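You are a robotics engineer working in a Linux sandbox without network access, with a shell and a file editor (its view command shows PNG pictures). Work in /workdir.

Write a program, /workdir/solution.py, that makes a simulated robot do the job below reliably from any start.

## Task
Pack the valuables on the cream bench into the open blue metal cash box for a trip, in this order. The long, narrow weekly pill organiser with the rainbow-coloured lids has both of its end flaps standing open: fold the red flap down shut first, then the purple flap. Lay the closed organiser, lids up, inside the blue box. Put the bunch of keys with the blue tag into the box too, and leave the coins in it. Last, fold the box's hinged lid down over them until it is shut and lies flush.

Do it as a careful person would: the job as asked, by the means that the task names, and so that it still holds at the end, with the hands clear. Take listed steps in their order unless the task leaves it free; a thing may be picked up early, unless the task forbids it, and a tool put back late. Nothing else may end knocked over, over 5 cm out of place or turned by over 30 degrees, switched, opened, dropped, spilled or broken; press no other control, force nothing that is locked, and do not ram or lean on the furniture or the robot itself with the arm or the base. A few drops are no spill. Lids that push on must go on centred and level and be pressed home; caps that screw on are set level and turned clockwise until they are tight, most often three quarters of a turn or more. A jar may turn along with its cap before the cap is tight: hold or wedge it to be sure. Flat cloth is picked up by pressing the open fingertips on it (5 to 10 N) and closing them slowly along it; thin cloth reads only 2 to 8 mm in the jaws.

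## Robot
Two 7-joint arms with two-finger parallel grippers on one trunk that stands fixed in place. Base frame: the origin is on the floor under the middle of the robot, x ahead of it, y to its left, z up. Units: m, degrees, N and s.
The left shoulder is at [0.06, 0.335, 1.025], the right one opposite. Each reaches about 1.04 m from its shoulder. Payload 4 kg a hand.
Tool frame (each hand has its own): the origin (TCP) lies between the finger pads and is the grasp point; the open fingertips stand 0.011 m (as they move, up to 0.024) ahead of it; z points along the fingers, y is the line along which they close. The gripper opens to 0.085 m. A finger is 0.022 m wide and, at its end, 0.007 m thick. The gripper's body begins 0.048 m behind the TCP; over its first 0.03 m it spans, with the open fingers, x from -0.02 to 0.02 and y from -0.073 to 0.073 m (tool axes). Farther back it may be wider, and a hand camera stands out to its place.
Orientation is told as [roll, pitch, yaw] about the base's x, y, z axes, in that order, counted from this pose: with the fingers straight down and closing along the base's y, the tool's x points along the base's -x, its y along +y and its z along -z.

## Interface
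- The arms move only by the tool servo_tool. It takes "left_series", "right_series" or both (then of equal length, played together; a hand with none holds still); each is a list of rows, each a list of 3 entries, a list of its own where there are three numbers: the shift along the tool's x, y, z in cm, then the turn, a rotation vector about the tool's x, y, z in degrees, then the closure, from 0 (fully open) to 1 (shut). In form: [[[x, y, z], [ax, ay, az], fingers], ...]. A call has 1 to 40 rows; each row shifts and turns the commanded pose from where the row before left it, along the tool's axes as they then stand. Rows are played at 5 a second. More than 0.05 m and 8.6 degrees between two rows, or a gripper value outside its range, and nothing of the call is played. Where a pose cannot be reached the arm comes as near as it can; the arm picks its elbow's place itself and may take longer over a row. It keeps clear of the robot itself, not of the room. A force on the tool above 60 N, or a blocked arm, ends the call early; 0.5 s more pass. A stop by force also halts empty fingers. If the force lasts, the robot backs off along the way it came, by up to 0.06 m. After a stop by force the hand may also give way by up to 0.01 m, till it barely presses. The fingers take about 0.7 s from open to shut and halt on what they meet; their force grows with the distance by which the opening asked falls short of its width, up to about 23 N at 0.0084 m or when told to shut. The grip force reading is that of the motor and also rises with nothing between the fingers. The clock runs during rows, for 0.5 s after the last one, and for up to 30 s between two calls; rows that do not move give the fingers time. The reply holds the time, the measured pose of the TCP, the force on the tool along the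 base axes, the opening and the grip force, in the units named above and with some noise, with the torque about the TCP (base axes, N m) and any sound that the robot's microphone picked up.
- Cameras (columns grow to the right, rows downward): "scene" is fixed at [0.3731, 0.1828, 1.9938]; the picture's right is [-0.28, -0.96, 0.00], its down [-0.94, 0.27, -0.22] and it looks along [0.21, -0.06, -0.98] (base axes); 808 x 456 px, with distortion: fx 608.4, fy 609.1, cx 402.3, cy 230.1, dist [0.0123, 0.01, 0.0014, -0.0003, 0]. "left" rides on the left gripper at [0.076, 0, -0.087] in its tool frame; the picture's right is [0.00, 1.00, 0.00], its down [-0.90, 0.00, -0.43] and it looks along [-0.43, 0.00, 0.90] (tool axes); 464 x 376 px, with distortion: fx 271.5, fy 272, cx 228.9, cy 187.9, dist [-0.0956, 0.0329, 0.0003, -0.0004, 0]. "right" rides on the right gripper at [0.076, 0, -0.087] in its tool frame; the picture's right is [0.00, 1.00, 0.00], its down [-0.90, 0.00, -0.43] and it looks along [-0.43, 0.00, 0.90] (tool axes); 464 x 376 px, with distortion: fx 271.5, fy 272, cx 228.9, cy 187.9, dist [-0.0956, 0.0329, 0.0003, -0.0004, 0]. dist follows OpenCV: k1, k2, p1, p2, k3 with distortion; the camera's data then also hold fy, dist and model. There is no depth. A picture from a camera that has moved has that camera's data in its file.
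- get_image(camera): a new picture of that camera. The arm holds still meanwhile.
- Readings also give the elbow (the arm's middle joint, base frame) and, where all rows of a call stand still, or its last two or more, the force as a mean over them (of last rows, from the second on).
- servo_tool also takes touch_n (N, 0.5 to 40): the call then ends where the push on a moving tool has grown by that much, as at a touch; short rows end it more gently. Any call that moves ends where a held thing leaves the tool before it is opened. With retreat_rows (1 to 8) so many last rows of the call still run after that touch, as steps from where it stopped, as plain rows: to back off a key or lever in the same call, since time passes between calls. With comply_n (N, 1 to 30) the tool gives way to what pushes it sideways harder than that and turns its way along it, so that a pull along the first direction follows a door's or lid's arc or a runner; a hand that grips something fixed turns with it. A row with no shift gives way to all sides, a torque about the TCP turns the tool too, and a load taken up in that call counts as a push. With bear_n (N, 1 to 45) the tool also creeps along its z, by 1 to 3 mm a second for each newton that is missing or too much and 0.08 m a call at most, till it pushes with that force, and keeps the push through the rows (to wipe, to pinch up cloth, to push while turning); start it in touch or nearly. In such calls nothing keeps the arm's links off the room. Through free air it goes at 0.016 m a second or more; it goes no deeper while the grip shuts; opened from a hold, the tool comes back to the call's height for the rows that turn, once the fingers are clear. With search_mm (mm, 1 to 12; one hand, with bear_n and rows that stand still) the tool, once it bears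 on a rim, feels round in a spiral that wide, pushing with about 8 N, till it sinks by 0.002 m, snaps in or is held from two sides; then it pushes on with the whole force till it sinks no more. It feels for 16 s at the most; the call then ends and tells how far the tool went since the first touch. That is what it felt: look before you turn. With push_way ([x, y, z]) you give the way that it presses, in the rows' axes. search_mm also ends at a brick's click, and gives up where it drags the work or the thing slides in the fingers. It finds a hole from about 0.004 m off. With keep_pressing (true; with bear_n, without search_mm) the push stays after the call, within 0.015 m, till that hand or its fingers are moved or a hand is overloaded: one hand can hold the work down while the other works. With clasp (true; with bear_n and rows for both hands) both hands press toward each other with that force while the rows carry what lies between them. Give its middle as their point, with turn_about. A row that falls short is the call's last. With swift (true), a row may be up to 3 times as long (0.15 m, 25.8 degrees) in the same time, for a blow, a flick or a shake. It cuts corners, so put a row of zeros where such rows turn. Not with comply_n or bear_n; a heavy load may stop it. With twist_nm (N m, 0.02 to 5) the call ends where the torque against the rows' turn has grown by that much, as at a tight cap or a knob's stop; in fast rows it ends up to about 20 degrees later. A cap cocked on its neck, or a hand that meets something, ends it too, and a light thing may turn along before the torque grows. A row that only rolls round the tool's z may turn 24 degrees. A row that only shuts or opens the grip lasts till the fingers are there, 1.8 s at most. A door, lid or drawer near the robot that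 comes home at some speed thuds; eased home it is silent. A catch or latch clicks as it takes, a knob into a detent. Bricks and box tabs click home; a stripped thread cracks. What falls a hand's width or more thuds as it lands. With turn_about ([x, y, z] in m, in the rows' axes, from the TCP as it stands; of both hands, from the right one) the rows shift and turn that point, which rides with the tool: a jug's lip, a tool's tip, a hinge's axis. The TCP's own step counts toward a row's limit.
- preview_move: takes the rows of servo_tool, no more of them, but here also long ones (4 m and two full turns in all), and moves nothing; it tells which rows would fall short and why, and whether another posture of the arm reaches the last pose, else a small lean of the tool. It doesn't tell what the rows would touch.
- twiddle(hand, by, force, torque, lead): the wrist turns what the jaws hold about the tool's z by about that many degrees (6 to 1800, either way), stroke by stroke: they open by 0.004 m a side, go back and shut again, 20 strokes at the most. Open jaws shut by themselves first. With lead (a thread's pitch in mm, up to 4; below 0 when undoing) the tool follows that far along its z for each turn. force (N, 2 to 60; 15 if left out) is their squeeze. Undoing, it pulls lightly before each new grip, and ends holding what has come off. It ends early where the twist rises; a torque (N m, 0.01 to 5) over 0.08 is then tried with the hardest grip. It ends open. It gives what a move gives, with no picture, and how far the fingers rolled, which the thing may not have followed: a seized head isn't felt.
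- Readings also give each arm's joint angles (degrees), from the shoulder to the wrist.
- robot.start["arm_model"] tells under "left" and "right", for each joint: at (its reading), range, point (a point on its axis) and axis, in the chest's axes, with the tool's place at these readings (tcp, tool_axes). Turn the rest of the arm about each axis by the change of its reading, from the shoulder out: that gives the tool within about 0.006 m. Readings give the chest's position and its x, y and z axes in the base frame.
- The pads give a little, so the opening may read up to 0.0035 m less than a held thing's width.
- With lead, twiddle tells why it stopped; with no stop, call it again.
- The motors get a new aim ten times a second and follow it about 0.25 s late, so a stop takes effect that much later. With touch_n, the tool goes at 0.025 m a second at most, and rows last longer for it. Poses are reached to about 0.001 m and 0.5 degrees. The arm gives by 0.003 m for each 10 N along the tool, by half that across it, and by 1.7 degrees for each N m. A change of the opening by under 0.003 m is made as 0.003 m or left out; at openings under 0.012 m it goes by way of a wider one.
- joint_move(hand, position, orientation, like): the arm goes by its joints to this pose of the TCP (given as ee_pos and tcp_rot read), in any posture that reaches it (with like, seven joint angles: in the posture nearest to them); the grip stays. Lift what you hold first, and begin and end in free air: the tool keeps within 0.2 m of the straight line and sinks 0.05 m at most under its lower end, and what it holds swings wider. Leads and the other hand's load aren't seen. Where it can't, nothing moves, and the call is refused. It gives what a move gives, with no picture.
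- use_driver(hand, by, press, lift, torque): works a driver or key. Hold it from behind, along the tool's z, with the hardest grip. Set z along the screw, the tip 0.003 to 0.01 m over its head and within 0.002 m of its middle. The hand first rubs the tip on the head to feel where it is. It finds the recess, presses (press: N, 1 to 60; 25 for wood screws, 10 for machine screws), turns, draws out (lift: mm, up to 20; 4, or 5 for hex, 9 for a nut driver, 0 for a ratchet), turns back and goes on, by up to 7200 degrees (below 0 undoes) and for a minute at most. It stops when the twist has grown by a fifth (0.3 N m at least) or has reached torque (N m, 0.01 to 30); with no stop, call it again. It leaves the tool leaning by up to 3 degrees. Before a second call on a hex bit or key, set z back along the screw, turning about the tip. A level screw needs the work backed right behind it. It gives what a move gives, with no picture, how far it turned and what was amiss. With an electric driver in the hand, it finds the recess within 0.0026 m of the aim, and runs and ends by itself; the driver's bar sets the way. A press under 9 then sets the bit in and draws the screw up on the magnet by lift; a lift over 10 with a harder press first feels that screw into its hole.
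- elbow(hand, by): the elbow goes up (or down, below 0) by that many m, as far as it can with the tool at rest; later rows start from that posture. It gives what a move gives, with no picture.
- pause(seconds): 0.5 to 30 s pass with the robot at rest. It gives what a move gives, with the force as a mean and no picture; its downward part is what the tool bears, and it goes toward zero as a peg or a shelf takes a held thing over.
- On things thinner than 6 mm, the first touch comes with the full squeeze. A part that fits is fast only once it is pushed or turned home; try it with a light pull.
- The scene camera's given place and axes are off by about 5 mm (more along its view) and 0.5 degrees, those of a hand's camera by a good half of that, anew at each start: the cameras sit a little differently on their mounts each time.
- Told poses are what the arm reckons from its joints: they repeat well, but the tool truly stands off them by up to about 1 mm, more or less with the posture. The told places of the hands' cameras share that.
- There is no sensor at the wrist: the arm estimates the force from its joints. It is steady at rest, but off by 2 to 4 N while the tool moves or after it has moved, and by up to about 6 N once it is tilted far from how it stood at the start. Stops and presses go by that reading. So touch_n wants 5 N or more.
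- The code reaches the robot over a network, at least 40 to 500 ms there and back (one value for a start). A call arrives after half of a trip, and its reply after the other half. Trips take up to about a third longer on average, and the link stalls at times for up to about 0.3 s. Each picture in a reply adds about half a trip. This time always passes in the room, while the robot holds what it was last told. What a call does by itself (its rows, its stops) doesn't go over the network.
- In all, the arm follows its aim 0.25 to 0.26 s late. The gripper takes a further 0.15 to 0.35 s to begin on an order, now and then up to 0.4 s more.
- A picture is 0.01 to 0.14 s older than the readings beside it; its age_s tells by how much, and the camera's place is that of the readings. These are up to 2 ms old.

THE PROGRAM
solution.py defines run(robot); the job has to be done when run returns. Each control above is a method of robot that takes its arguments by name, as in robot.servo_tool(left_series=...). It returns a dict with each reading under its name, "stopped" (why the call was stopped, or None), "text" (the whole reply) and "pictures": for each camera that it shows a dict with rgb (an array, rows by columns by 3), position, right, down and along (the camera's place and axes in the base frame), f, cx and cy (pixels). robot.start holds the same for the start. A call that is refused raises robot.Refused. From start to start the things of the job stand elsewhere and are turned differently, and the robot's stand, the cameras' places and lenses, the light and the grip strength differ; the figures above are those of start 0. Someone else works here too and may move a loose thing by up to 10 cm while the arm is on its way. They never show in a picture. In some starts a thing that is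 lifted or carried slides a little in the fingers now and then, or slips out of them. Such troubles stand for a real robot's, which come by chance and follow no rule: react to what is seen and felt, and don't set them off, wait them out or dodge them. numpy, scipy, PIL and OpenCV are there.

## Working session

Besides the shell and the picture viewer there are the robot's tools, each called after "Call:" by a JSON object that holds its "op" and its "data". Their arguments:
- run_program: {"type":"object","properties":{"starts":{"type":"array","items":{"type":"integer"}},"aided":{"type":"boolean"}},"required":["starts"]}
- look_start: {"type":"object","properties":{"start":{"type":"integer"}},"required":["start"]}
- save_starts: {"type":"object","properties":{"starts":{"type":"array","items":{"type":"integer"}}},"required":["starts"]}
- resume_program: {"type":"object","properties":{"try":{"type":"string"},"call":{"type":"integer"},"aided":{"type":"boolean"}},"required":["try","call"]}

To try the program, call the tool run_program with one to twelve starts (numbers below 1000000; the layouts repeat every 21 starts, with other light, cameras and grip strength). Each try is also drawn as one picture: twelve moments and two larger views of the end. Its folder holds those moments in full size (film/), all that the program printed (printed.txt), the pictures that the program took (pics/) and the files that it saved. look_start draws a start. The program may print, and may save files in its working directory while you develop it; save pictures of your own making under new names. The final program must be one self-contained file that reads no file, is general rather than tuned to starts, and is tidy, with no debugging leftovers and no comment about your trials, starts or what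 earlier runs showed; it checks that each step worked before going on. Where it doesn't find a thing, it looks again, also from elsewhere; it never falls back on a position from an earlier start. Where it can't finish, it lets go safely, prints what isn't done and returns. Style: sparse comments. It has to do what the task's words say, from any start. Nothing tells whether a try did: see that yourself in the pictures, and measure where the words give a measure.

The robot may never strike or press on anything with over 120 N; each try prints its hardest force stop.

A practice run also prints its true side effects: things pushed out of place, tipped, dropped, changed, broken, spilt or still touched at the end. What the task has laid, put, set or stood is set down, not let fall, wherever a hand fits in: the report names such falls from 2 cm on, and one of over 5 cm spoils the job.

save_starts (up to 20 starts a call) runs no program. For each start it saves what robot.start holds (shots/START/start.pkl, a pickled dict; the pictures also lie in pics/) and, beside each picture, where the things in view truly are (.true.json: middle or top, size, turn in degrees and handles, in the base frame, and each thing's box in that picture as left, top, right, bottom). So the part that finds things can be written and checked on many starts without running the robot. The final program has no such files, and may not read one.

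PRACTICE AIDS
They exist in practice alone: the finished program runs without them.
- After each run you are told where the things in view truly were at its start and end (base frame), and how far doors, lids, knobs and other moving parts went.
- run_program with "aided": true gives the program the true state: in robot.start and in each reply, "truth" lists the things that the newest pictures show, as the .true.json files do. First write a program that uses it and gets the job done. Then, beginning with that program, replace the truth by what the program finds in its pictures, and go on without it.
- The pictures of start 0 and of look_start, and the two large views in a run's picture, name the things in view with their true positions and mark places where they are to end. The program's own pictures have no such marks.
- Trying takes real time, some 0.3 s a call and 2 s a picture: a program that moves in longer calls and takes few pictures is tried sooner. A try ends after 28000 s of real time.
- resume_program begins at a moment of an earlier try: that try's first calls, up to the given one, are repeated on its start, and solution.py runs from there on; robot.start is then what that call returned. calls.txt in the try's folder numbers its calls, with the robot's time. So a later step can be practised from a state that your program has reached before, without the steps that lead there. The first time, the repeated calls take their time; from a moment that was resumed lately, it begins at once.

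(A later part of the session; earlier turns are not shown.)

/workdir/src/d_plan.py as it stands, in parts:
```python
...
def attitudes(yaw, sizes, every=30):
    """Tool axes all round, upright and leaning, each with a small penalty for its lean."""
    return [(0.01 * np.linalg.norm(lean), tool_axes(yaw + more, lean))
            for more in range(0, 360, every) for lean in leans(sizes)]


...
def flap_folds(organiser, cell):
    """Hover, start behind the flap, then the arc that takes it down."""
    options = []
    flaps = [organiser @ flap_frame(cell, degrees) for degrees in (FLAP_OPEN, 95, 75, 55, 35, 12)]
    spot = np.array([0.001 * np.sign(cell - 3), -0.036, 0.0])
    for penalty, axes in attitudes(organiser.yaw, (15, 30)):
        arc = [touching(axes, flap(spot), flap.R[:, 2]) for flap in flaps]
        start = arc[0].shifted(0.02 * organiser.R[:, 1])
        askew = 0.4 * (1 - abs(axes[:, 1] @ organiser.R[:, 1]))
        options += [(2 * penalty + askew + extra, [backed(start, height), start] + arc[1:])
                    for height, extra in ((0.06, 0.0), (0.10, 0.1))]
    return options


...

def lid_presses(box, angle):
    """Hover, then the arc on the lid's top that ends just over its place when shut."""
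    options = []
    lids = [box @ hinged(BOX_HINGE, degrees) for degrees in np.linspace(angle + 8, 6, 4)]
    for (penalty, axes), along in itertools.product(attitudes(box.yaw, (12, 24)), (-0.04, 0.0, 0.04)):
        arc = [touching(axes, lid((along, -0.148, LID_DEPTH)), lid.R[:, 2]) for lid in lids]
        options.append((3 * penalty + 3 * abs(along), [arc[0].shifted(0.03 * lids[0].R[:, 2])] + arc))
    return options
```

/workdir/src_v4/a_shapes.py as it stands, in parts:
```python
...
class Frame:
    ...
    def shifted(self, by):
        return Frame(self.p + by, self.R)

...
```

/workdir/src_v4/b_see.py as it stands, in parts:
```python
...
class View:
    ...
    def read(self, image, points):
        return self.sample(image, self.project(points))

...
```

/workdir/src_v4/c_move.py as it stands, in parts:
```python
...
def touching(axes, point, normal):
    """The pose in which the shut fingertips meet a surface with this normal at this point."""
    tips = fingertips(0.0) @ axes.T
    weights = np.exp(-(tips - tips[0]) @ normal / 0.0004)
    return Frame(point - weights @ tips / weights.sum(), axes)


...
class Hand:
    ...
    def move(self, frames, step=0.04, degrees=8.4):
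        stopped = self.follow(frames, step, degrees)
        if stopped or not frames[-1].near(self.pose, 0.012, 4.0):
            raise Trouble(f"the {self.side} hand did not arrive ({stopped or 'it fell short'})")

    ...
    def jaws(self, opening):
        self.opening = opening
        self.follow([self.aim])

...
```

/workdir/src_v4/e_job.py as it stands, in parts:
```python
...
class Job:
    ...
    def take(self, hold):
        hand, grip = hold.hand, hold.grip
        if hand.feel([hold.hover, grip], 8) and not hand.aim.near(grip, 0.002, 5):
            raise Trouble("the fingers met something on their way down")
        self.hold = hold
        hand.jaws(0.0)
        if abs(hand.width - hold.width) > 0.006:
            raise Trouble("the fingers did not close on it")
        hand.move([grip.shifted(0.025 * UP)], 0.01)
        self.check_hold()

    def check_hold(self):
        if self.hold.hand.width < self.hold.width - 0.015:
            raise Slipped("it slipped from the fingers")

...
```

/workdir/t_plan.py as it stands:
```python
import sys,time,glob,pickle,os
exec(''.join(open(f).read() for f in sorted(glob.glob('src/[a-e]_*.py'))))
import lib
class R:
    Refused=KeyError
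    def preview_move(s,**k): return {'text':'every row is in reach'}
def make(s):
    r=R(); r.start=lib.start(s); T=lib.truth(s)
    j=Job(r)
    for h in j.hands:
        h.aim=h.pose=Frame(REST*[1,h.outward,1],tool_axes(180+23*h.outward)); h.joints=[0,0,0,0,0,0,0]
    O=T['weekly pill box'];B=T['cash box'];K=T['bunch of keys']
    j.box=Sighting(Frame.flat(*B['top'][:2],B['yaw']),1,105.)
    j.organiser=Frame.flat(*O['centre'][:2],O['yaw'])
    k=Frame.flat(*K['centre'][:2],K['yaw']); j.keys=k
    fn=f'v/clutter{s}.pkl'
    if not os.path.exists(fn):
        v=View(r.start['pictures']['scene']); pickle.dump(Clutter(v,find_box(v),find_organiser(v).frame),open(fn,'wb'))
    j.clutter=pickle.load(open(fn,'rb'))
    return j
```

View /workdir/v_111.png

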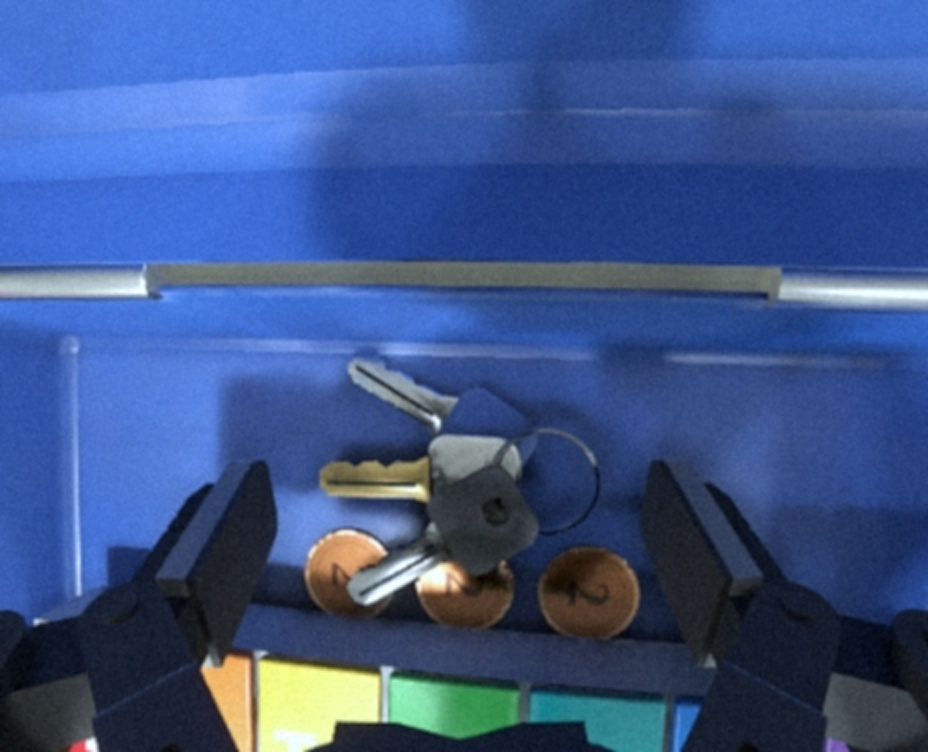

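```bash
cd /workdir && python3 - <<'EOF'
s=open('src/e_job.py').read()
s=s.replace('''        self.check_hold()
        hand.jaws(opening)
        self.hold = None
        hand.move([laid.shifted(RISE * UP)], 0.015)''','''        self.check_hold()
        hand.move([hand.aim.shifted(0.0015 * UP)])
        hand.jaws(opening)
        self.hold = None
        hand.move([laid.shifted(RISE * UP)], 0.015)''')
open('src/e_job.py','w').write(s)
EOF
./build.sh dev; head -30 t_mock.py; (time python3 t_mock.py "$(seq -s ' ' 0 20)" 3 45 170) 2>&1 | tail -40 | cut -c1-200
```

```text
1618 solution.py
import os; os.environ['OMP_NUM_THREADS']='1'; os.environ['OPENBLAS_NUM_THREADS']='1'
exec(open('t_plan.py').read())
cv2.setNumThreads(1)
W={}
def _follow(self,frames,step=0.04,degrees=8.4,**o):
    self.aim=self.pose=frames[-1]; self.joints=[0]*6+[self.outward*(180-self.posture(self.aim.p[None],self.aim.R[None])[2][0])]
    self.width=self.opening or (W['job'].hold.width if W['job'].hold and W['job'].hold.hand is self else 0.0)
    if o.get('touch_n')==5: self.aim=self.pose=frames[-1].shifted(0.015*UP); return 'as much as was asked'
    if o.get('touch_n')==25: self.clicked=True
Hand.follow=_follow; Hand.swing=lambda s,g:_follow(s,[g]); Hand.look=lambda s:None; Hand.calibrate=lambda s,p:None
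def _press(s,n,h): s.clicked=True; return 0.0
Hand.press=_press
_route=Hand.route
def route(s,room,goal,balls,laden):
    c,fr=_route(s,room,goal,balls,laden); s.last=(c,fr,room,balls); return c,fr
Hand.route=route
_travel=Hand.travel
def travel(s,room,goal,load=None,opening=None):
    _travel(s,room,goal,load,opening); c,fr,room,balls=s.last
    g=min((block_gaps(room.blocks,x(balls[:,:3]))-balls[:,3]).min() for x in fr)
    P=unpacked(fr)[0]
    W['log'].append('T%s%.0f'%(s.side[0],g*1000) if load is None else 'C%s%.0f(h%.0f x%.2f n%d)'%(s.side[0],g*1000,100*(P[:,2].max()-BENCH),P[:,0].min(),len(fr)))
Hand.travel=travel
_choose=Job.choose
def choose(s,options,stages,hands=None,load=None):
    h,f=_choose(s,options,stages,hands,load)
    g=min((block_gaps(r.blocks,x(b[:,:3]))-b[:,3]).min() for x,(r,b,_) in zip(f,stages) if _>0)
    c=max(h.cost(r,[x],b,be)[0] for x,(r,b,be) in zip(f,stages))
    W['log'].append('[%.1f g%.0f L%.0f]'%(c,g*1000,np.linalg.norm(yaw_and_lean(f[-1].R)[1]))); W['worst']=max(W['worst'],c); W['f']=f; return h,f
Job.choose=choose
Traceback (most recent call last):
  File "/workdir/t_mock.py", line 78, in <module>
    seeds=eval(sys.argv[1]); limit=float(sys.argv[2]); n=0
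  File "<string>", line 1
    0 1 2 3 4 5 6 7 8 9 10 11 12 13 14 15 16 17 18 19 20
      ^
SyntaxError: invalid syntax

real	0m1.683s
user	0m1.147s
sys	0m0.222s
```

```bash
cd /workdir && sed -n 76,110p t_mock.py; (time python3 t_mock.py "range(21)" 0 45 400) 2>&1 | sed -E 's/^(.{12}).*(.{110})$/\1 ... \2/' | tail -30
```

```text
if __name__=='__main__':
    from multiprocessing import Pool
    seeds=eval(sys.argv[1]); limit=float(sys.argv[2]); n=0
    with Pool(2) as p:
        for s,r,w,d,l,t in p.imap(one,seeds):
            n+=r=='ok'
            if r!='ok' or w>limit: print(s,r,'%.1f'%w,d,'%.0fs'%t,'\n     ',l[int(sys.argv[3]):int(sys.argv[4])] if len(sys.argv)>3 else '',flush=True)
    print('ok',n,'of',len(seeds))
       | [1. ...  g103 L0] Tr104 [0.1 g11 L6] Cr21(h9 x0.58 n21) [0.0 g45 L15] Tr28 | [0.0 g18 L0] Tr32 [0.0 g15 L12] Tr49 Tr64
9 ok 0.6 B 0.63 -0.07  -58 O 0.69 0.41   76 K 0.60 -0.48  -13 15s 
      25 | [ ... 0] Tr198 [0.3 g13 L24] Cr26(h10 x0.60 n23) [0.0 g73 L15] Tr30 | Tr73 [0.0 g13 L30] Tl30 [0.0 g15 L0] Tl50 Tl65
10 ok 1.6 B 0.67 -0.05  -89 O 0.69 0.39  -90 K 0.57 -0.23   -6 15s 
      28 | [ ... .0 g34 L0] Tr55 [0.0 g19 L12] Cr21(h9 x0.57 n28) [0.0 g47 L15] Tr37 | [1.6 g7 L45] Tr33 [0.0 g15 L0] Tr50 Tr65
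11 ok 0.8 B 0.62 -0.07  -46 O 0.56 0.23   96 K 0.60 -0.58   89 15s 
       | [0. ... 0] Tr299 [0.3 g14 L24] Cr23(h10 x0.60 n24) [0.0 g76 L15] Tr31 | Tr76 [0.0 g15 L30] Tl31 [0.0 g15 L0] Tl50 Tl65
12 ok 1.4 B 0.65 -0.11  -95 O 0.68 0.16  -32 K 0.66 -0.43 -152 13s 
      32 | [ ... 0 g139 L0] Tr138 [0.1 g11 L6] Cr20(h9 x0.60 n45) [0.0 g42 L15] Tr28 | [1.4 g9 L30] Tr20 [0.0 g15 L0] Tr50 Tr65
13 ok 1.2 B 0.63 -0.06  -98 O 0.61 0.23  -48 K 0.66 -0.42   41 13s 
      48 | [ ...  g164 L0] Tr160 [0.1 g11 L6] Cr20(h9 x0.60 n43) [0.0 g40 L15] Tr28 | [1.2 g16 L30] Tr23 [0.0 g15 L0] Tr50 Tr65
14 ok 1.2 B 0.61 -0.12  -84 O 0.67 0.16 -139 K 0.67 -0.54  107 17s 
      27 | [ ... g221 L0] Tr234 [0.0 g19 L12] Cr21(h9 x0.65 n30) [0.0 g41 L15] Tr27 | [1.2 g16 L30] Tr30 [0.0 g15 L0] Tr50 Tr65
15 ok 0.6 B 0.63 -0.02  -15 O 0.58 0.35   46 K 0.57 -0.23   56 14s 
      .0 g52 ... 62 L0] Tr87 [0.1 g11 L6] Cr20(h9 x0.57 n22) [0.0 g57 L15] Tr28 | Tr57 [0.0 g24 L0] Tl43 [0.0 g15 L0] Tl50 Tl65
16 ok 0.8 B 0.63 0.02    0 O 0.62 0.37  126 K 0.75 -0.33 -117 17s 
      1 g19  ...  L0] Tr176 [0.0 g19 L12] Cr21(h9 x0.63 n22) [0.0 g46 L15] Tr37 | Tr46 [0.0 g24 L0] Tl43 [0.0 g15 L0] Tl50 Tl65
17 ok 0.6 B 0.65 0.03   77 O 0.62 0.40   10 K 0.71 -0.25  -73 19s 
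      0 g52  ... 0 g94 L0] Tr109 [0.1 g11 L6] Cr21(h9 x0.60 n16) [0.0 g42 L15] Tr28 | [0.0 g30 L0] Tr30 [0.0 g15 L12] Tr50 Tr64
18 ok 0.8 B 0.63 -0.02  118 O 0.65 0.38  -41 K 0.61 -0.26  -70 14s 
       | [0. ... 0.7 g6 L0] Tr6 [0.1 g11 L6] Cr12(h11 x0.61 n16) [0.0 g43 L15] Tr28 | [0.0 g24 L0] Tr31 [0.0 g15 L12] Tr49 Tr64
19 ok 0.6 B 0.62 -0.12 -112 O 0.60 0.30  171 K 0.73 -0.52   34 16s 
      29 | [ ...  g205 L0] Tr160 [0.1 g10 L6] Cr21(h9 x0.56 n40) [0.0 g44 L15] Tr28 | [0.6 g13 L15] Tr26 [0.0 g15 L0] Tr50 Tr65
20 ok 0.6 B 0.64 -0.06    6 O 0.62 0.21  132 K 0.66 -0.54   -9 17s 
       | [0. ... 312 [0.0 g13 L24] Cr24(h10 x0.66 n24) [0.0 g75 L15] Tr31 | Tr75 [0.0 g30 L0] Tl54 Tl114 [0.0 g15 L0] Tr63 Tr65
ok 21 of 21

real	2m40.784s
user	4m57.245s
sys	0m4.987s
```

```bash
cd /workdir && (time python3 t_mock.py "list(range(9))+list(range(100,140))" 1.2 -70 1000) 2>&1 | cut -c1-200 | tail -60
```

```text
0 ok 1.4 B 0.66 -0.26  -91 O 0.71 0.43  -44 K 0.65 -0.51 -156 15s 
      65 n42) [0.0 g45 L15] Tr37 | [1.1 g16 L30] Tr28 [0.0 g15 L0] Tr50 Tr65
3 ok 2.6 B 0.72 -0.05  -89 O 0.72 0.43 -142 K 0.71 -0.38  -84 13s 
      66 n19) [0.0 g75 L15] Tr31 | [2.6 g2 L45] Tr33 [0.0 g16 L12] Tr51 Tr65
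5 ok 1.2 B 0.62 -0.11  -91 O 0.61 0.24  -53 K 0.60 -0.30  -29 13s 
      59 n31) [0.0 g45 L15] Tr37 | [1.2 g16 L30] Tr29 [0.0 g15 L0] Tr50 Tr65
8 ok 1.5 B 0.63 -0.04  104 O 0.73 0.23  -88 K 0.71 -0.31   16 17s 
      58 n21) [0.0 g45 L15] Tr28 | [0.0 g18 L0] Tr32 [0.0 g15 L12] Tr49 Tr64
101 ok 1.3 B 0.63 0.03  -99 O 0.63 0.39   55 K 0.63 -0.32  -46 13s 
      63 n34) [0.0 g44 L15] Tr31 | [1.3 g12 L45] Tr25 [0.0 g15 L0] Tr50 Tr65
103 ok 1.2 B 0.66 -0.13  -76 O 0.67 0.33  -22 K 0.65 -0.56  -22 13s 
      0 g75 L15] Tr30 | Tr75 [1.2 g11 L45] Tl49 Tl117 [0.0 g15 L0] Tr63 Tr65
105 ok 1.2 B 0.64 -0.03  -77 O 0.65 0.44 -108 K 0.61 -0.32    5 15s 
      4) [0.0 g55 L15] Tr37 | Tr55 [1.2 g14 L45] Tl42 [0.0 g15 L0] Tl50 Tl65
116 ok 1.2 B 0.64 -0.04  -72 O 0.65 0.31    1 K 0.62 -0.28  163 15s 
      6) [0.0 g59 L15] Tr29 | Tr59 [1.2 g11 L30] Tl31 [0.0 g15 L0] Tl50 Tl65
119 ok 1.2 B 0.62 0.02 -109 O 0.67 0.45  -50 K 0.58 -0.22  -94 12s 
      .58 n38) [0.0 g44 L15] Tr28 | [0.8 g9 L30] Tr32 [0.0 g15 L0] Tr50 Tr65
126 ok 2.3 B 0.70 -0.21  -75 O 0.74 0.19  166 K 0.71 -0.54  144 13s 
      .71 n19) [0.0 g75 L15] Tr30 | [2.3 g3 L45] Tr22 [0.0 g15 L0] Tr50 Tr65
129 ok 1.3 B 0.63 0.02  -77 O 0.69 0.38 -108 K 0.69 -0.28   27 13s 
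      0) [0.0 g56 L15] Tr37 | Tr56 [1.2 g16 L30] Tl52 [0.0 g15 L0] Tl50 Tl65
132 ok 2.5 B 0.73 0.03  -75 O 0.69 0.51  -82 K 0.66 -0.21  154 11s 
      7) [0.0 g69 L30] Tr43 | Tr69 [2.5 g2 L45] Tl37 [0.0 g16 L12] Tl51 Tl65
135 ok 1.4 B 0.67 -0.03  -87 O 0.68 0.36  -67 K 0.60 -0.42   72 13s 
      41) [0.0 g48 L15] Tr37 | Tr48 [1.4 g9 L45] Tl27 [0.0 g15 L0] Tl50 Tl65
ok 49 of 49

real	6m7.084s
user	11m29.275s
sys	0m10.014s
```

```bash
cd /workdir && python3 - <<'EOF'
s=open('src/d_plan.py').read()
old=s[s.index("    options = []\n    for (penalty, axes), along, behind in itertools.product("):s.index("def lid_presses")]
new='''    options, starts = [], ((0.0, (0.18, 0.183)), (0.0, (0.20, 0.183)), (0.4, (0.20, 0.193)))
    for (penalty, axes), along, (extra, start) in itertools.product(
            attitudes(box.yaw, (15, 30, 45)), (-0.07, -0.035, 0.0, 0.035, 0.07), starts):
        push = [touching(axes, box((along, y, z)), UP) for y, z in (start, (0.12, 0.202), (0.04, 0.196))]
        options.append((penalty + extra + abs(along), [push[0].shifted(0.06 * UP)] + push))
    return options


'''
s=s.replace(old,new)
open('src/d_plan.py','w').write(s)
EOF
./build.sh dev; python3 t_mock.py "[3,10,12,126,132,135]" 0 -70 1000 2>&1 | cut -c1-200
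```

```text
1618 solution.py
3 ok 1.1 B 0.72 -0.05  -89 O 0.72 0.43 -142 K 0.71 -0.38  -84 13s 
      6 n19) [0.0 g75 L15] Tr31 | [1.1 g11 L45] Tr43 [0.0 g16 L12] Tr51 Tr65
10 ok 1.1 B 0.67 -0.05  -89 O 0.69 0.39  -90 K 0.57 -0.23   -6 15s 
      57 n28) [0.0 g47 L15] Tr37 | [1.1 g11 L45] Tr34 [0.0 g15 L0] Tr50 Tr65
12 ok 1.4 B 0.65 -0.11  -95 O 0.68 0.16  -32 K 0.66 -0.43 -152 13s 
      .60 n45) [0.0 g42 L15] Tr28 | [1.4 g9 L30] Tr20 [0.0 g15 L0] Tr50 Tr65
126 ok 1.1 B 0.70 -0.21  -75 O 0.74 0.19  166 K 0.71 -0.54  144 14s 
      71 n19) [0.0 g75 L15] Tr30 | [1.1 g10 L45] Tr39 [0.0 g15 L0] Tr50 Tr65
132 ok 1.1 B 0.73 0.03  -75 O 0.69 0.51  -82 K 0.66 -0.21  154 11s 
      ) [0.0 g69 L30] Tr43 | Tr69 [1.1 g10 L45] Tl46 [0.0 g16 L12] Tl51 Tl65
135 ok 1.1 B 0.67 -0.03  -87 O 0.68 0.36  -67 K 0.60 -0.42   72 14s 
      60 n41) [0.0 g48 L15] Tr37 | [1.1 g10 L45] Tr33 [0.0 g15 L0] Tr50 Tr65
ok 6 of 6
```

Call:
{"op": "run_program", "data": {"starts": [123,124,125,126,127,128,129,130,131,135,136,138], "aided": true}}

```text
start 123: the program ran to its end; ended at 290 s after 119 calls; force stops 0; side effects: none; picture: runs/034_start123/film.png
truly, at the start (base frame, m): monday lid of the pill box middle [0.604, 0.454, 0.858], turned to 110.0 degrees (shut 0.0, open 110.0); sunday lid of the pill box middle [0.738, 0.336, 0.858], turned to 110.0 degrees (shut 0.0, open 110.0); weekly pill box middle [0.653, 0.375, 0.821], turned -41.0 degrees; cash box top [0.631, -0.018, 0.814], turned 118.0 degrees; bunch of keys middle [0.612, -0.262, 0.813], turned -70.0 degrees; cash box lid middle [0.517, -0.08, 0.944], turned to 105.0 degrees (shut 0.0, open 105.0); coin middle [0.604, 0.001, 0.815], turned 28.0 degrees; coin middle [0.618, -0.025, 0.815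], turned 28.0 degrees; cash box middle [0.631, -0.018, 0.836], turned 118.0 degrees; coin middle [0.632, -0.052, 0.815], turned 28.0 degrees; coin middle [0.63, 0.015, 0.815], turned 28.0 degrees; coin middle [0.644, -0.011, 0.815], turned 28.0 degrees; coin middle [0.658, -0.037, 0.815], turned 28.0 degrees
truly, at the end (base frame, m): cash box lid middle [0.633, -0.017, 0.886], turned to -0.0 degrees (shut 0.0, open 105.0)
truly, parts that move: monday lid of the pill box turns from 0 (shut) to 110 (open) degrees: 110 at the start, -0 to 110 on the way, -0 at the end; sunday lid of the pill box turns from 0 (shut) to 110 (open) degrees: 110 at the start, -0 to 110 on the way, -0 at the end; cash box lid turns from 0 (shut) to 105 (open) degrees: 105 at the start, -0 to 105 on the way, -0 at the end; tuesday lid of the pill box turns from 0 (shut) to 110 (open) degrees: -0 at the start, -0 to -0 on the way, -0 at the end; wednesday lid of the pill box turns from 0 (shut) to 110 (open) degrees: -0 at the start, -0 to -0 on the way, -0 at the end; thursday lid of the pill box turns from 0 (shut) to 110 (open) degrees: -0 at the start, -0 to -0 on the way, -0 at the end; friday lid of the pill box turns from 0 (shut) to 110 (open) degrees: -0 at the start, -0 to -0 on the way, -0 at the end; saturday lid of the pill box turns from 0 (shut) to 110 (open) degrees: -0 at the start, -0 to -0 on the way, -0 at the end
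While putting the keys into the box: it slipped from the fingers.
The box is packed and shut.

start 124: the program ran to its end; ended at 296 s after 110 calls; force stops 0; side effects: none; picture: runs/034_start124/film.png
truly, at the start (base frame, m): monday lid of the pill box middle [0.689, 0.263, 0.858], turned to 110.0 degrees (shut 0.0, open 110.0); sunday lid of the pill box middle [0.513, 0.292, 0.858], turned to 110.0 degrees (shut 0.0, open 110.0); weekly pill box middle [0.605, 0.304, 0.821], turned 171.0 degrees; cash box top [0.618, -0.116, 0.814], turned -112.0 degrees; bunch of keys middle [0.727, -0.519, 0.813], turned 34.0 degrees; cash box lid middle [0.739, -0.165, 0.944], turned to 105.0 degrees (shut 0.0, open 105.0); coin middle [0.593, -0.138, 0.815], turned 158.0 degrees
truly, at the end (base frame, m): monday lid of the pill box middle [0.636, -0.025, 0.84], turned to -0.0 degrees (shut 0.0, open 110.0); sunday lid of the pill box middle [0.57, -0.19, 0.84], turned to -0.0 degrees (shut 0.0, open 110.0); weekly pill box middle [0.607, -0.109, 0.827], turned -112.0 degrees; cash box top [0.618, -0.116, 0.814], turned -112.0 degrees; cash box lid middle [0.616, -0.115, 0.886], turned to -0.0 degrees (shut 0.0, open 105.0)
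truly, parts that move: monday lid of the pill box turns from 0 (shut) to 110 (open) degrees: 110 at the start, -0 to 110 on the way, -0 at the end; sunday lid of the pill box turns from 0 (shut) to 110 (open) degrees: 110 at the start, -0 to 110 on the way, -0 at the end; cash box lid turns from 0 (shut) to 105 (open) degrees: 105 at the start, -0 to 105 on the way, -0 at the end; saturday lid of the pill box turns from 0 (shut) to 110 (open) degrees: -0 at the start, -0 to -0 on the way, -0 at the end; friday lid of the pill box turns from 0 (shut) to 110 (open) degrees: -0 at the start, -0 to -0 on the way, -0 at the end; thursday lid of the pill box turns from 0 (shut) to 110 (open) degrees: -0 at the start, -0 to -0 on the way, -0 at the end; wednesday lid of the pill box turns from 0 (shut) to 110 (open) degrees: -0 at the start, -0 to -0 on the way, -0 at the end; tuesday lid of the pill box turns from 0 (shut) to 110 (open) degrees: -0 at the start, -0 to -0 on the way, -0 at the end
The box is packed and shut.

start 125: the program ran to its end; ended at 280 s after 108 calls; force stops 0; side effects: none; picture: runs/034_start125/film.png
truly, at the start (base frame, m): monday lid of the pill box middle [0.661, 0.123, 0.858], turned to 110.0 degrees (shut 0.0, open 110.0); sunday lid of the pill box middle [0.543, 0.256, 0.858], turned to 110.0 degrees (shut 0.0, open 110.0); weekly pill box middle [0.622, 0.207, 0.821], turned 132.0 degrees; cash box top [0.635, -0.062, 0.814], turned 5.0 degrees; bunch of keys middle [0.656, -0.535, 0.813], turned -9.0 degrees; cash box lid middle [0.623, 0.067, 0.944], turned to 105.0 degrees (shut 0.0, open 105.0); coin middle [0.607, -0.08, 0.815], turned -85.0 degrees; coin middle [0.604, -0.05, 0.815], turned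 -85.0 degrees; cash box middle [0.635, -0.062, 0.836], turned 5.0 degrees; coin middle [0.636, -0.077, 0.815], turned -85.0 degrees; coin middle [0.634, -0.047, 0.815], turned -85.0 degrees; coin middle [0.666, -0.074, 0.815], turned -85.0 degrees; coin middle [0.663, -0.044, 0.815], turned -85.0 degrees; saturday lid of the pill box middle [0.586, 0.254, 0.834], turned to -0.0 degrees (shut 0.0, open 110.0); friday lid of the pill box middle [0.605, 0.232, 0.834], turned to -0.0 degrees (shut 0.0, open 110.0); thursday lid of the pill box middle [0.625, 0.21, 0.834], turned to -0.0 degrees (shut 0.0, open 110.0)
truly, at the end (base frame, m): monday lid of the pill box middle [0.726, -0.069, 0.84], turned to -0.0 degrees (shut 0.0, open 110.0); sunday lid of the pill box middle [0.549, -0.087, 0.84], turned to -0.0 degrees (shut 0.0, open 110.0); weekly pill box middle [0.638, -0.082, 0.827], turned -174.0 degrees; cash box top [0.635, -0.062, 0.814], turned 6.0 degrees; cash box lid middle [0.635, -0.064, 0.886], turned to -0.0 degrees (shut 0.0, open 105.0)
truly, parts that move: monday lid of the pill box turns from 0 (shut) to 110 (open) degrees: 110 at the start, -0 to 110 on the way, -0 at the end; sunday lid of the pill box turns from 0 (shut) to 110 (open) degrees: 110 at the start, -0 to 110 on the way, -0 at the end; cash box lid turns from 0 (shut) to 105 (open) degrees: 105 at the start, -0 to 105 on the way, -0 at the end; saturday lid of the pill box turns from 0 (shut) to 110 (open) degrees: -0 at the start, -0 to -0 on the way, -0 at the end; friday lid of the pill box turns from 0 (shut) to 110 (open) degrees: -0 at the start, -0 to -0 on the way, -0 at the end; thursday lid of the pill box turns from 0 (shut) to 110 (open) degrees: -0 at the start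, -0 to -0 on the way, -0 at the end; wednesday lid of the pill box turns from 0 (shut) to 110 (open) degrees: -0 at the start, -0 to -0 on the way, -0 at the end; tuesday lid of the pill box turns from 0 (shut) to 110 (open) degrees: -0 at the start, -0 to -0 on the way, -0 at the end
While putting the keys into the box: the keys have moved.
The box is packed and shut.

start 126: the program ran to its end; ended at 376 s after 140 calls; force stops 1, the hardest at 60 N; side effects: none; picture: runs/034_start126/film.png
truly, at the start (base frame, m): monday lid of the pill box middle [0.666, 0.511, 0.858], turned to 110.0 degrees (shut 0.0, open 110.0); sunday lid of the pill box middle [0.794, 0.387, 0.858], turned to 110.0 degrees (shut 0.0, open 110.0); weekly pill box middle [0.711, 0.43, 0.821], turned -44.0 degrees; cash box top [0.659, -0.256, 0.814], turned -91.0 degrees; bunch of keys middle [0.651, -0.506, 0.813], turned -156.0 degrees; cash box lid middle [0.789, -0.259, 0.944], turned to 105.0 degrees (shut 0.0, open 105.0)
truly, at the end (base frame, m): monday lid of the pill box middle [0.644, -0.166, 0.84], turned to -0.0 degrees (shut 0.0, open 110.0); sunday lid of the pill box middle [0.64, -0.345, 0.84], turned to -0.0 degrees (shut 0.0, open 110.0); weekly pill box middle [0.646, -0.256, 0.827], turned -91.0 degrees; cash box top [0.659, -0.256, 0.814], turned -91.0 degrees; bunch of keys middle [0.703, -0.258, 0.818], turned -95.0 degrees; cash box lid middle [0.657, -0.256, 0.886], turned to -0.0 degrees (shut 0.0, open 105.0); saturday lid of the pill box middle [0.64, -0.315, 0.84], turned to -0.0 degrees (shut 0.0, open 110.0); friday lid of the pill box middle [0.641, -0.285, 0.84], turned to -0.0 degrees (shut 0.0, open 110.0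)
truly, parts that move: monday lid of the pill box turns from 0 (shut) to 110 (open) degrees: 110 at the start, -0 to 110 on the way, -0 at the end; sunday lid of the pill box turns from 0 (shut) to 110 (open) degrees: 110 at the start, -0 to 110 on the way, -0 at the end; cash box lid turns from 0 (shut) to 105 (open) degrees: 105 at the start, -0 to 105 on the way, -0 at the end; tuesday lid of the pill box turns from 0 (shut) to 110 (open) degrees: -0 at the start, -0 to -0 on the way, -0 at the end; wednesday lid of the pill box turns from 0 (shut) to 110 (open) degrees: -0 at the start, -0 to -0 on the way, -0 at the end; thursday lid of the pill box turns from 0 (shut) to 110 (open) degrees: -0 at the start, -0 to -0 on the way, -0 at the end; friday lid of the pill box turns from 0 (shut) to 110 (open) degrees: -0 at the start, -0 to -0 on the way, -0 at the end; saturday lid of the pill box turns from 0 (shut) to 110 (open) degrees: -0 at the start, -0 to -0 on the way, -0 at the end
While putting the keys into the box: it did not come to rest where it should.
While putting the keys into the box: the fingers did not close on it.
The box is packed and shut.

start 127: the program ran to its end; ended at 263 s after 108 calls; force stops 0; side effects: none; picture: runs/034_start127/film.png
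truly, at the start (base frame, m): monday lid of the pill box middle [0.71, 0.348, 0.858], turned to 110.0 degrees (shut 0.0, open 110.0); sunday lid of the pill box middle [0.536, 0.308, 0.858], turned to 110.0 degrees (shut 0.0, open 110.0); weekly pill box middle [0.617, 0.354, 0.821], turned -167.0 degrees; cash box top [0.606, -0.145, 0.814], turned 99.0 degrees; bunch of keys middle [0.565, -0.437, 0.813], turned -50.0 degrees; cash box lid middle [0.478, -0.166, 0.944], turned to 105.0 degrees (shut 0.0, open 105.0); coin middle [0.586, -0.118, 0.815], turned 9.0 degrees; coin middle [0.591, -0.148, 0.815], turned 9.0 degrees; cash box middle [0.606, -0.145, 0.836], turned 99.0 degrees; coin middle [0.596, -0.177, 0.815], turned 9.0 degrees; coin middle [0.616, -0.113, 0.815], turned 9.0 degrees; coin middle [0.621, -0.143, 0.815], turned 9.0 degrees
truly, at the end (base frame, m): monday lid of the pill box middle [0.604, -0.05, 0.84], turned to -0.0 degrees (shut 0.0, open 110.0); sunday lid of the pill box middle [0.632, -0.226, 0.84], turned to -0.0 degrees (shut 0.0, open 110.0); weekly pill box middle [0.622, -0.138, 0.827], turned -81.0 degrees; cash box top [0.605, -0.145, 0.814], turned 99.0 degrees; cash box lid middle [0.607, -0.145, 0.886], turned to -0.0 degrees (shut 0.0, open 105.0)
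truly, parts that move: monday lid of the pill box turns from 0 (shut) to 110 (open) degrees: 110 at the start, -0 to 110 on the way, -0 at the end; sunday lid of the pill box turns from 0 (shut) to 110 (open) degrees: 110 at the start, -0 to 110 on the way, -0 at the end; cash box lid turns from 0 (shut) to 105 (open) degrees: 105 at the start, -0 to 105 on the way, -0 at the end; saturday lid of the pill box turns from 0 (shut) to 110 (open) degrees: -0 at the start, -0 to -0 on the way, -0 at the end; friday lid of the pill box turns from 0 (shut) to 110 (open) degrees: -0 at the start, -0 to -0 on the way, -0 at the end; thursday lid of the pill box turns from 0 (shut) to 110 (open) degrees: -0 at the start, -0 to -0 on the way, -0 at the end; wednesday lid of the pill box turns from 0 (shut) to 110 (open) degrees: -0 at the start, -0 to -0 on the way, -0 at the end; tuesday lid of the pill box turns from 0 (shut) to 110 (open) degrees: -0 at the start, -0 to -0 on the way, -0 at the end
While putting the keys into the box: the fingers did not close on it.
The box is packed and shut.

start 128: the program ran to its end; ended at 253 s after 93 calls; force stops 0; side effects: none; picture: runs/034_start128/film.png
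truly, at the start (base frame, m): monday lid of the pill box middle [0.729, 0.432, 0.858], turned to 110.0 degrees (shut 0.0, open 110.0); sunday lid of the pill box middle [0.58, 0.529, 0.858], turned to 110.0 degrees (shut 0.0, open 110.0); weekly pill box middle [0.669, 0.503, 0.821], turned 147.0 degrees; cash box top [0.641, 0.023, 0.814], turned 8.0 degrees; bunch of keys middle [0.669, -0.273, 0.813], turned 155.0 degrees; cash box lid middle [0.623, 0.152, 0.944], turned to 105.0 degrees (shut 0.0, open 105.0); coin middle [0.613, 0.004, 0.815], turned -82.0 degrees; coin middle [0.609, 0.033, 0.815], turned -82.0 degrees; cash box middle [0.641, 0.023, 0.836], turned 8.0 degrees; coin middle [0.643, 0.008, 0.815], turned -82.0 degrees; coin middle [0.639, 0.038, 0.815], turned -82.0 degrees; coin middle [0.673, 0.012, 0.815], turned -82.0 degrees; coin middle [0.669, 0.042, 0.815], turned -82.0 degrees; saturday lid of the pill box middle [0.622, 0.539, 0.834], turned to -0.0 degrees (shut 0.0, open 110.0)
truly, at the end (base frame, m): monday lid of the pill box middle [0.733, 0.017, 0.84], turned to -0.0 degrees (shut 0.0, open 110.0); sunday lid of the pill box middle [0.557, -0.007, 0.84], turned to -0.0 degrees (shut 0.0, open 110.0); weekly pill box middle [0.645, 0.001, 0.827], turned -172.0 degrees; cash box top [0.641, 0.023, 0.814], turned 8.0 degrees; cash box lid middle [0.641, 0.021, 0.886], turned to -0.0 degrees (shut 0.0, open 105.0)
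truly, parts that move: monday lid of the pill box turns from 0 (shut) to 110 (open) degrees: 110 at the start, -0 to 110 on the way, -0 at the end; sunday lid of the pill box turns from 0 (shut) to 110 (open) degrees: 110 at the start, -0 to 110 on the way, -0 at the end; cash box lid turns from 0 (shut) to 105 (open) degrees: 105 at the start, -0 to 105 on the way, -0 at the end; saturday lid of the pill box turns from 0 (shut) to 110 (open) degrees: -0 at the start, -0 to -0 on the way, -0 at the end; friday lid of the pill box turns from 0 (shut) to 110 (open) degrees: -0 at the start, -0 to -0 on the way, -0 at the end; thursday lid of the pill box turns from 0 (shut) to 110 (open) degrees: -0 at the start, -0 to -0 on the way, -0 at the end; wednesday lid of the pill box turns from 0 (shut) to 110 (open) degrees: -0 at the start, -0 to -0 on the way, -0 at the end; tuesday lid of the pill box turns from 0 (shut) to 110 (open) degrees: -0 at the start, -0 to -0 on the way, -0 at the end
The box is packed and shut.

start 129: the program ran to its end; ended at 237 s after 93 calls; force stops 0; side effects: none; picture: runs/034_start129/film.png
truly, at the start (base frame, m): monday lid of the pill box middle [0.809, 0.467, 0.858], turned to 110.0 degrees (shut 0.0, open 110.0); sunday lid of the pill box middle [0.67, 0.357, 0.858], turned to 110.0 degrees (shut 0.0, open 110.0); weekly pill box middle [0.723, 0.433, 0.821], turned -142.0 degrees; cash box top [0.717, -0.05, 0.814], turned -89.0 degrees; bunch of keys middle [0.714, -0.382, 0.813], turned -84.0 degrees; cash box lid middle [0.847, -0.047, 0.944], turned to 105.0 degrees (shut 0.0, open 105.0)
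truly, at the end (base frame, m): monday lid of the pill box middle [0.705, -0.136, 0.84], turned to -0.0 degrees (shut 0.0, open 110.0); sunday lid of the pill box middle [0.7, 0.042, 0.84], turned to -0.0 degrees (shut 0.0, open 110.0); weekly pill box middle [0.699, -0.047, 0.827], turned 92.0 degrees; cash box top [0.718, -0.05, 0.814], turned -89.0 degrees; cash box lid middle [0.716, -0.05, 0.886], turned to -0.0 degrees (shut 0.0, open 105.0)
truly, parts that move: monday lid of the pill box turns from 0 (shut) to 110 (open) degrees: 110 at the start, -0 to 110 on the way, -0 at the end; sunday lid of the pill box turns from 0 (shut) to 110 (open) degrees: 110 at the start, -0 to 110 on the way, -0 at the end; cash box lid turns from 0 (shut) to 105 (open) degrees: 105 at the start, -0 to 105 on the way, -0 at the end; saturday lid of the pill box turns from 0 (shut) to 110 (open) degrees: -0 at the start, -0 to -0 on the way, -0 at the end; friday lid of the pill box turns from 0 (shut) to 110 (open) degrees: -0 at the start, -0 to -0 on the way, -0 at the end; thursday lid of the pill box turns from 0 (shut) to 110 (open) degrees: -0 at the start, -0 to -0 on the way, -0 at the end; wednesday lid of the pill box turns from 0 (shut) to 110 (open) degrees: -0 at the start, -0 to -0 on the way, -0 at the end; tuesday lid of the pill box turns from 0 (shut) to 110 (open) degrees: -0 at the start, -0 to -0 on the way, -0 at the end
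The box is packed and shut.

start 130: the program ran to its end; ended at 299 s after 110 calls; force stops 0; side effects: none; picture: runs/034_start130/film.png
truly, at the start (base frame, m): monday lid of the pill box middle [0.715, 0.529, 0.858], turned to 110.0 degrees (shut 0.0, open 110.0); sunday lid of the pill box middle [0.548, 0.466, 0.858], turned to 110.0 degrees (shut 0.0, open 110.0); weekly pill box middle [0.622, 0.523, 0.821], turned -159.0 degrees; cash box top [0.626, 0.007, 0.814], turned 103.0 degrees; bunch of keys middle [0.737, -0.461, 0.813], turned -106.0 degrees; cash box lid middle [0.499, -0.022, 0.944], turned to 105.0 degrees (shut 0.0, open 105.0); cash box middle [0.626, 0.007, 0.836], turned 103.0 degrees; coin middle [0.605, 0.033, 0.815], turned 13.0 degrees; coin middle [0.611, 0.004, 0.815], turned 13.0 degrees; coin middle [0.618, -0.026, 0.815], turned 13.0 degrees; coin middle [0.634, 0.039, 0.815], turned 13.0 degrees; coin middle [0.641, 0.01, 0.815], turned 13.0 degrees; coin middle [0.647, -0.019, 0.815], turned 13.0 degrees; pestle middle [0.82, 0.01, 0.89], turned -90.0 degrees
truly, at the end (base frame, m): monday lid of the pill box middle [0.625, 0.098, 0.84], turned to -0.0 degrees (shut 0.0, open 110.0); sunday lid of the pill box middle [0.664, -0.076, 0.84], turned to -0.0 degrees (shut 0.0, open 110.0); weekly pill box middle [0.648, 0.012, 0.827], turned -77.0 degrees; cash box top [0.626, 0.007, 0.814], turned 103.0 degrees; cash box lid middle [0.628, 0.007, 0.886], turned to -0.0 degrees (shut 0.0, open 105.0)
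truly, parts that move: monday lid of the pill box turns from 0 (shut) to 110 (open) degrees: 110 at the start, -0 to 110 on the way, -0 at the end; sunday lid of the pill box turns from 0 (shut) to 110 (open) degrees: 110 at the start, -0 to 110 on the way, -0 at the end; cash box lid turns from 0 (shut) to 105 (open) degrees: 105 at the start, -0 to 105 on the way, -0 at the end; saturday lid of the pill box turns from 0 (shut) to 110 (open) degrees: -0 at the start, -0 to -0 on the way, -0 at the end; friday lid of the pill box turns from 0 (shut) to 110 (open) degrees: -0 at the start, -0 to -0 on the way, -0 at the end; thursday lid of the pill box turns from 0 (shut) to 110 (open) degrees: -0 at the start, -0 to -0 on the way, -0 at the end; wednesday lid of the pill box turns from 0 (shut) to 110 (open) degrees: -0 at the start, -0 to -0 on the way, -0 at the end; tuesday lid of the pill box turns from 0 (shut) to 110 (open) degrees: -0 at the start, -0 to -0 on the way, -0 at the end
The box is packed and shut.

start 131: the program ran to its end; ended at 279 s after 118 calls; force stops 0; side effects: none; picture: runs/034_start131/film.png
truly, at the start (base frame, m): monday lid of the pill box middle [0.581, 0.325, 0.858], turned to 110.0 degrees (shut 0.0, open 110.0); sunday lid of the pill box middle [0.688, 0.182, 0.858], turned to 110.0 degrees (shut 0.0, open 110.0); weekly pill box middle [0.613, 0.238, 0.821], turned -53.0 degrees; cash box top [0.62, -0.113, 0.814], turned -91.0 degrees; bunch of keys middle [0.602, -0.298, 0.813], turned -29.0 degrees; cash box lid middle [0.75, -0.116, 0.944], turned to 105.0 degrees (shut 0.0, open 105.0); coin middle [0.606, -0.083, 0.815], turned 179.0 degrees; coin middle [0.605, -0.113, 0.815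], turned 179.0 degrees; cash box middle [0.62, -0.113, 0.836], turned -91.0 degrees; coin middle [0.604, -0.143, 0.815], turned 179.0 degrees; coin middle [0.636, -0.083, 0.815], turned 179.0 degrees; coin middle [0.635, -0.113, 0.815], turned 179.0 degrees; coin middle [0.634, -0.143, 0.815], turned 179.0 degrees; tuesday lid of the pill box middle [0.574, 0.283, 0.834], turned to -0.0 degrees (shut 0.0, open 110.0); wednesday lid of the pill box middle [0.592, 0.259, 0.834], turned to -0.0 degrees (shut 0.0, open 110.0)
truly, at the end (base frame, m): monday lid of the pill box middle [0.601, -0.2, 0.84], turned to -0.0 degrees (shut 0.0, open 110.0); sunday lid of the pill box middle [0.605, -0.022, 0.84], turned to -0.0 degrees (shut 0.0, open 110.0); weekly pill box middle [0.599, -0.111, 0.827], turned 89.0 degrees; cash box top [0.62, -0.113, 0.814], turned -91.0 degrees; bunch of keys middle [0.662, -0.114, 0.817], turned 86.0 degrees; cash box lid middle [0.618, -0.113, 0.886], turned to -0.0 degrees (shut 0.0, open 105.0)
truly, parts that move: monday lid of the pill box turns from 0 (shut) to 110 (open) degrees: 110 at the start, -0 to 110 on the way, -0 at the end; sunday lid of the pill box turns from 0 (shut) to 110 (open) degrees: 110 at the start, -0 to 110 on the way, -0 at the end; cash box lid turns from 0 (shut) to 105 (open) degrees: 105 at the start, -0 to 105 on the way, -0 at the end; tuesday lid of the pill box turns from 0 (shut) to 110 (open) degrees: -0 at the start, -0 to -0 on the way, -0 at the end; wednesday lid of the pill box turns from 0 (shut) to 110 (open) degrees: -0 at the start, -0 to -0 on the way, -0 at the end; thursday lid of the pill box turns from 0 (shut) to 110 (open) degrees: -0 at the start, -0 to -0 on the way, -0 at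 the end; friday lid of the pill box turns from 0 (shut) to 110 (open) degrees: -0 at the start, -0 to -0 on the way, -0 at the end; saturday lid of the pill box turns from 0 (shut) to 110 (open) degrees: -0 at the start, -0 to -0 on the way, -0 at the end
While putting the keys into the box: it slipped from the fingers.
The box is packed and shut.

start 135: the program ran to its end; ended at 231 s after 94 calls; force stops 0; side effects: none; picture: runs/034_start135/film.png
truly, at the start (base frame, m): monday lid of the pill box middle [0.644, 0.33, 0.858], turned to 110.0 degrees (shut 0.0, open 110.0); sunday lid of the pill box middle [0.688, 0.503, 0.858], turned to 110.0 degrees (shut 0.0, open 110.0); weekly pill box middle [0.692, 0.41, 0.821], turned 76.0 degrees; cash box top [0.631, -0.075, 0.814], turned -58.0 degrees; bunch of keys middle [0.6, -0.484, 0.813], turned -13.0 degrees; cash box lid middle [0.742, -0.007, 0.944], turned to 105.0 degrees (shut 0.0, open 105.0); coin middle [0.602, -0.058, 0.815], turned -148.0 degrees; coin middle [0.618, -0.083, 0.815], turned -148.0 degrees; cash box middle [0.631, -0.075, 0.836], turned -58.0 degrees; coin middle [0.628, -0.042, 0.815], turned -148.0 degrees; coin middle [0.634, -0.109, 0.815], turned -148.0 degrees; coin middle [0.644, -0.067, 0.815], turned -148.0 degrees; coin middle [0.66, -0.093, 0.815], turned -148.0 degrees
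truly, at the end (base frame, m): monday lid of the pill box middle [0.667, -0.159, 0.84], turned to -0.0 degrees (shut 0.0, open 110.0); sunday lid of the pill box middle [0.573, -0.007, 0.84], turned to -0.0 degrees (shut 0.0, open 110.0); weekly pill box middle [0.617, -0.085, 0.827], turned 122.0 degrees; cash box top [0.631, -0.075, 0.814], turned -58.0 degrees; cash box lid middle [0.629, -0.076, 0.886], turned to -0.0 degrees (shut 0.0, open 105.0)
truly, parts that move: monday lid of the pill box turns from 0 (shut) to 110 (open) degrees: 110 at the start, -0 to 110 on the way, -0 at the end; sunday lid of the pill box turns from 0 (shut) to 110 (open) degrees: 110 at the start, -0 to 110 on the way, -0 at the end; cash box lid turns from 0 (shut) to 105 (open) degrees: 105 at the start, -0 to 105 on the way, -0 at the end; wednesday lid of the pill box turns from 0 (shut) to 110 (open) degrees: -0 at the start, -0 to -0 on the way, -0 at the end; thursday lid of the pill box turns from 0 (shut) to 110 (open) degrees: -0 at the start, -0 to -0 on the way, -0 at the end; tuesday lid of the pill box turns from 0 (shut) to 110 (open) degrees: -0 at the start, -0 to -0 on the way, -0 at the end; friday lid of the pill box turns from 0 (shut) to 110 (open) degrees: -0 at the start, -0 to -0 on the way, -0 at the end; saturday lid of the pill box turns from 0 (shut) to 110 (open) degrees: -0 at the start, -0 to -0 on the way, -0 at the end
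The box is packed and shut.

start 136: the program ran to its end; ended at 276 s after 114 calls; force stops 0; side effects: none; picture: runs/034_start136/film.png
truly, at the start (base frame, m): monday lid of the pill box middle [0.711, 0.479, 0.858], turned to 110.0 degrees (shut 0.0, open 110.0); sunday lid of the pill box middle [0.712, 0.301, 0.858], turned to 110.0 degrees (shut 0.0, open 110.0); weekly pill box middle [0.685, 0.39, 0.821], turned -90.0 degrees; cash box top [0.667, -0.05, 0.814], turned -89.0 degrees; bunch of keys middle [0.567, -0.229, 0.813], turned -6.0 degrees; cash box lid middle [0.797, -0.047, 0.944], turned to 105.0 degrees (shut 0.0, open 105.0); friday lid of the pill box middle [0.681, 0.36, 0.834], turned to -0.0 degrees (shut 0.0, open 110.0); thursday lid of the pill box middle [0.681, 0.39, 0.834], turned to -0.0 degrees (shut 0.0, open 110.0); saturday lid of the pill box middle [0.681, 0.33, 0.834], turned to -0.0 degrees (shut 0.0, open 110.0); wednesday lid of the pill box middle [0.681, 0.42, 0.834], turned to -0.0 degrees (shut 0.0, open 110.0); tuesday lid of the pill box middle [0.681, 0.449, 0.834], turned to -0.0 degrees (shut 0.0, open 110.0); coin middle [0.653, -0.08, 0.815], turned -179.0 degrees; coin middle [0.652, -0.05, 0.815], turned -179.0 degrees; coin middle [0.652, -0.02, 0.815], turned -179.0 degrees; cash box middle [0.667, -0.05, 0.836], turned -89.0 degrees
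truly, at the end (base frame, m): monday lid of the pill box middle [0.651, -0.14, 0.84], turned to -0.0 degrees (shut 0.0, open 110.0); sunday lid of the pill box middle [0.646, 0.038, 0.84], turned to -0.0 degrees (shut 0.0, open 110.0); weekly pill box middle [0.644, -0.051, 0.827], turned 92.0 degrees; cash box top [0.667, -0.05, 0.814], turned -89.0 degrees; bunch of keys middle [0.707, -0.049, 0.817], turned 86.0 degrees; cash box lid middle [0.665, -0.05, 0.886], turned to -0.0 degrees (shut 0.0, open 105.0)
truly, parts that move: monday lid of the pill box turns from 0 (shut) to 110 (open) degrees: 110 at the start, -0 to 110 on the way, -0 at the end; sunday lid of the pill box turns from 0 (shut) to 110 (open) degrees: 110 at the start, -0 to 110 on the way, -0 at the end; cash box lid turns from 0 (shut) to 105 (open) degrees: 105 at the start, -0 to 105 on the way, -0 at the end; friday lid of the pill box turns from 0 (shut) to 110 (open) degrees: -0 at the start, -0 to -0 on the way, -0 at the end; thursday lid of the pill box turns from 0 (shut) to 110 (open) degrees: -0 at the start, -0 to -0 on the way, -0 at the end; saturday lid of the pill box turns from 0 (shut) to 110 (open) degrees: -0 at the start, -0 to -0 on the way, -0 at the end; wednesday lid of the pill box turns from 0 (shut) to 110 (open) degrees: -0 at the start, -0 to -0 on the way, -0 at the end; tuesday lid of the pill box turns from 0 (shut) to 110 (open) degrees: -0 at the start, -0 to -0 on the way, -0 at the end
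While putting the keys into the box: it slipped from the fingers.
The box is packed and shut.

start 138: the program ran to its end; ended at 228 s after 93 calls; force stops 0; side effects: none; picture: runs/034_start138/film.png
truly, at the start (base frame, m): monday lid of the pill box middle [0.614, 0.229, 0.858], turned to 110.0 degrees (shut 0.0, open 110.0); sunday lid of the pill box middle [0.765, 0.134, 0.858], turned to 110.0 degrees (shut 0.0, open 110.0); weekly pill box middle [0.675, 0.159, 0.821], turned -32.0 degrees; cash box top [0.654, -0.113, 0.814], turned -95.0 degrees; bunch of keys middle [0.656, -0.427, 0.813], turned -152.0 degrees; cash box lid middle [0.784, -0.124, 0.944], turned to 105.0 degrees (shut 0.0, open 105.0); tuesday lid of the pill box middle [0.623, 0.187, 0.834], turned to -0.0 degrees (shut 0.0, open 110.0); wednesday lid of the pill box middle [0.648, 0.171, 0.834], turned to -0.0 degrees (shut 0.0, open 110.0); thursday lid of the pill box middle [0.673, 0.155, 0.834], turned to -0.0 degrees (shut 0.0, open 110.0); friday lid of the pill box middle [0.698, 0.14, 0.834], turned to -0.0 degrees (shut 0.0, open 110.0)
truly, at the end (base frame, m): monday lid of the pill box middle [0.644, -0.021, 0.84], turned to -0.0 degrees (shut 0.0, open 110.0); sunday lid of the pill box middle [0.629, -0.198, 0.84], turned to -0.0 degrees (shut 0.0, open 110.0); weekly pill box middle [0.64, -0.11, 0.827], turned -95.0 degrees; cash box top [0.654, -0.113, 0.814], turned -95.0 degrees; cash box lid middle [0.652, -0.113, 0.886], turned to -0.0 degrees (shut 0.0, open 105.0)
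truly, parts that move: monday lid of the pill box turns from 0 (shut) to 110 (open) degrees: 110 at the start, -0 to 110 on the way, -0 at the end; sunday lid of the pill box turns from 0 (shut) to 110 (open) degrees: 110 at the start, -0 to 110 on the way, -0 at the end; cash box lid turns from 0 (shut) to 105 (open) degrees: 105 at the start, -0 to 105 on the way, -0 at the end; tuesday lid of the pill box turns from 0 (shut) to 110 (open) degrees: -0 at the start, -0 to -0 on the way, -0 at the end; wednesday lid of the pill box turns from 0 (shut) to 110 (open) degrees: -0 at the start, -0 to -0 on the way, -0 at the end; thursday lid of the pill box turns from 0 (shut) to 110 (open) degrees: -0 at the start, -0 to -0 on the way, -0 at the end; friday lid of the pill box turns from 0 (shut) to 110 (open) degrees: -0 at the start, -0 to -0 on the way, -0 at the end; dial scale pan slides from 0 (shut) to 13 (open) mm: 0 at the start, 0 to 0 on the way, 0 at the end
The box is packed and shut.
```

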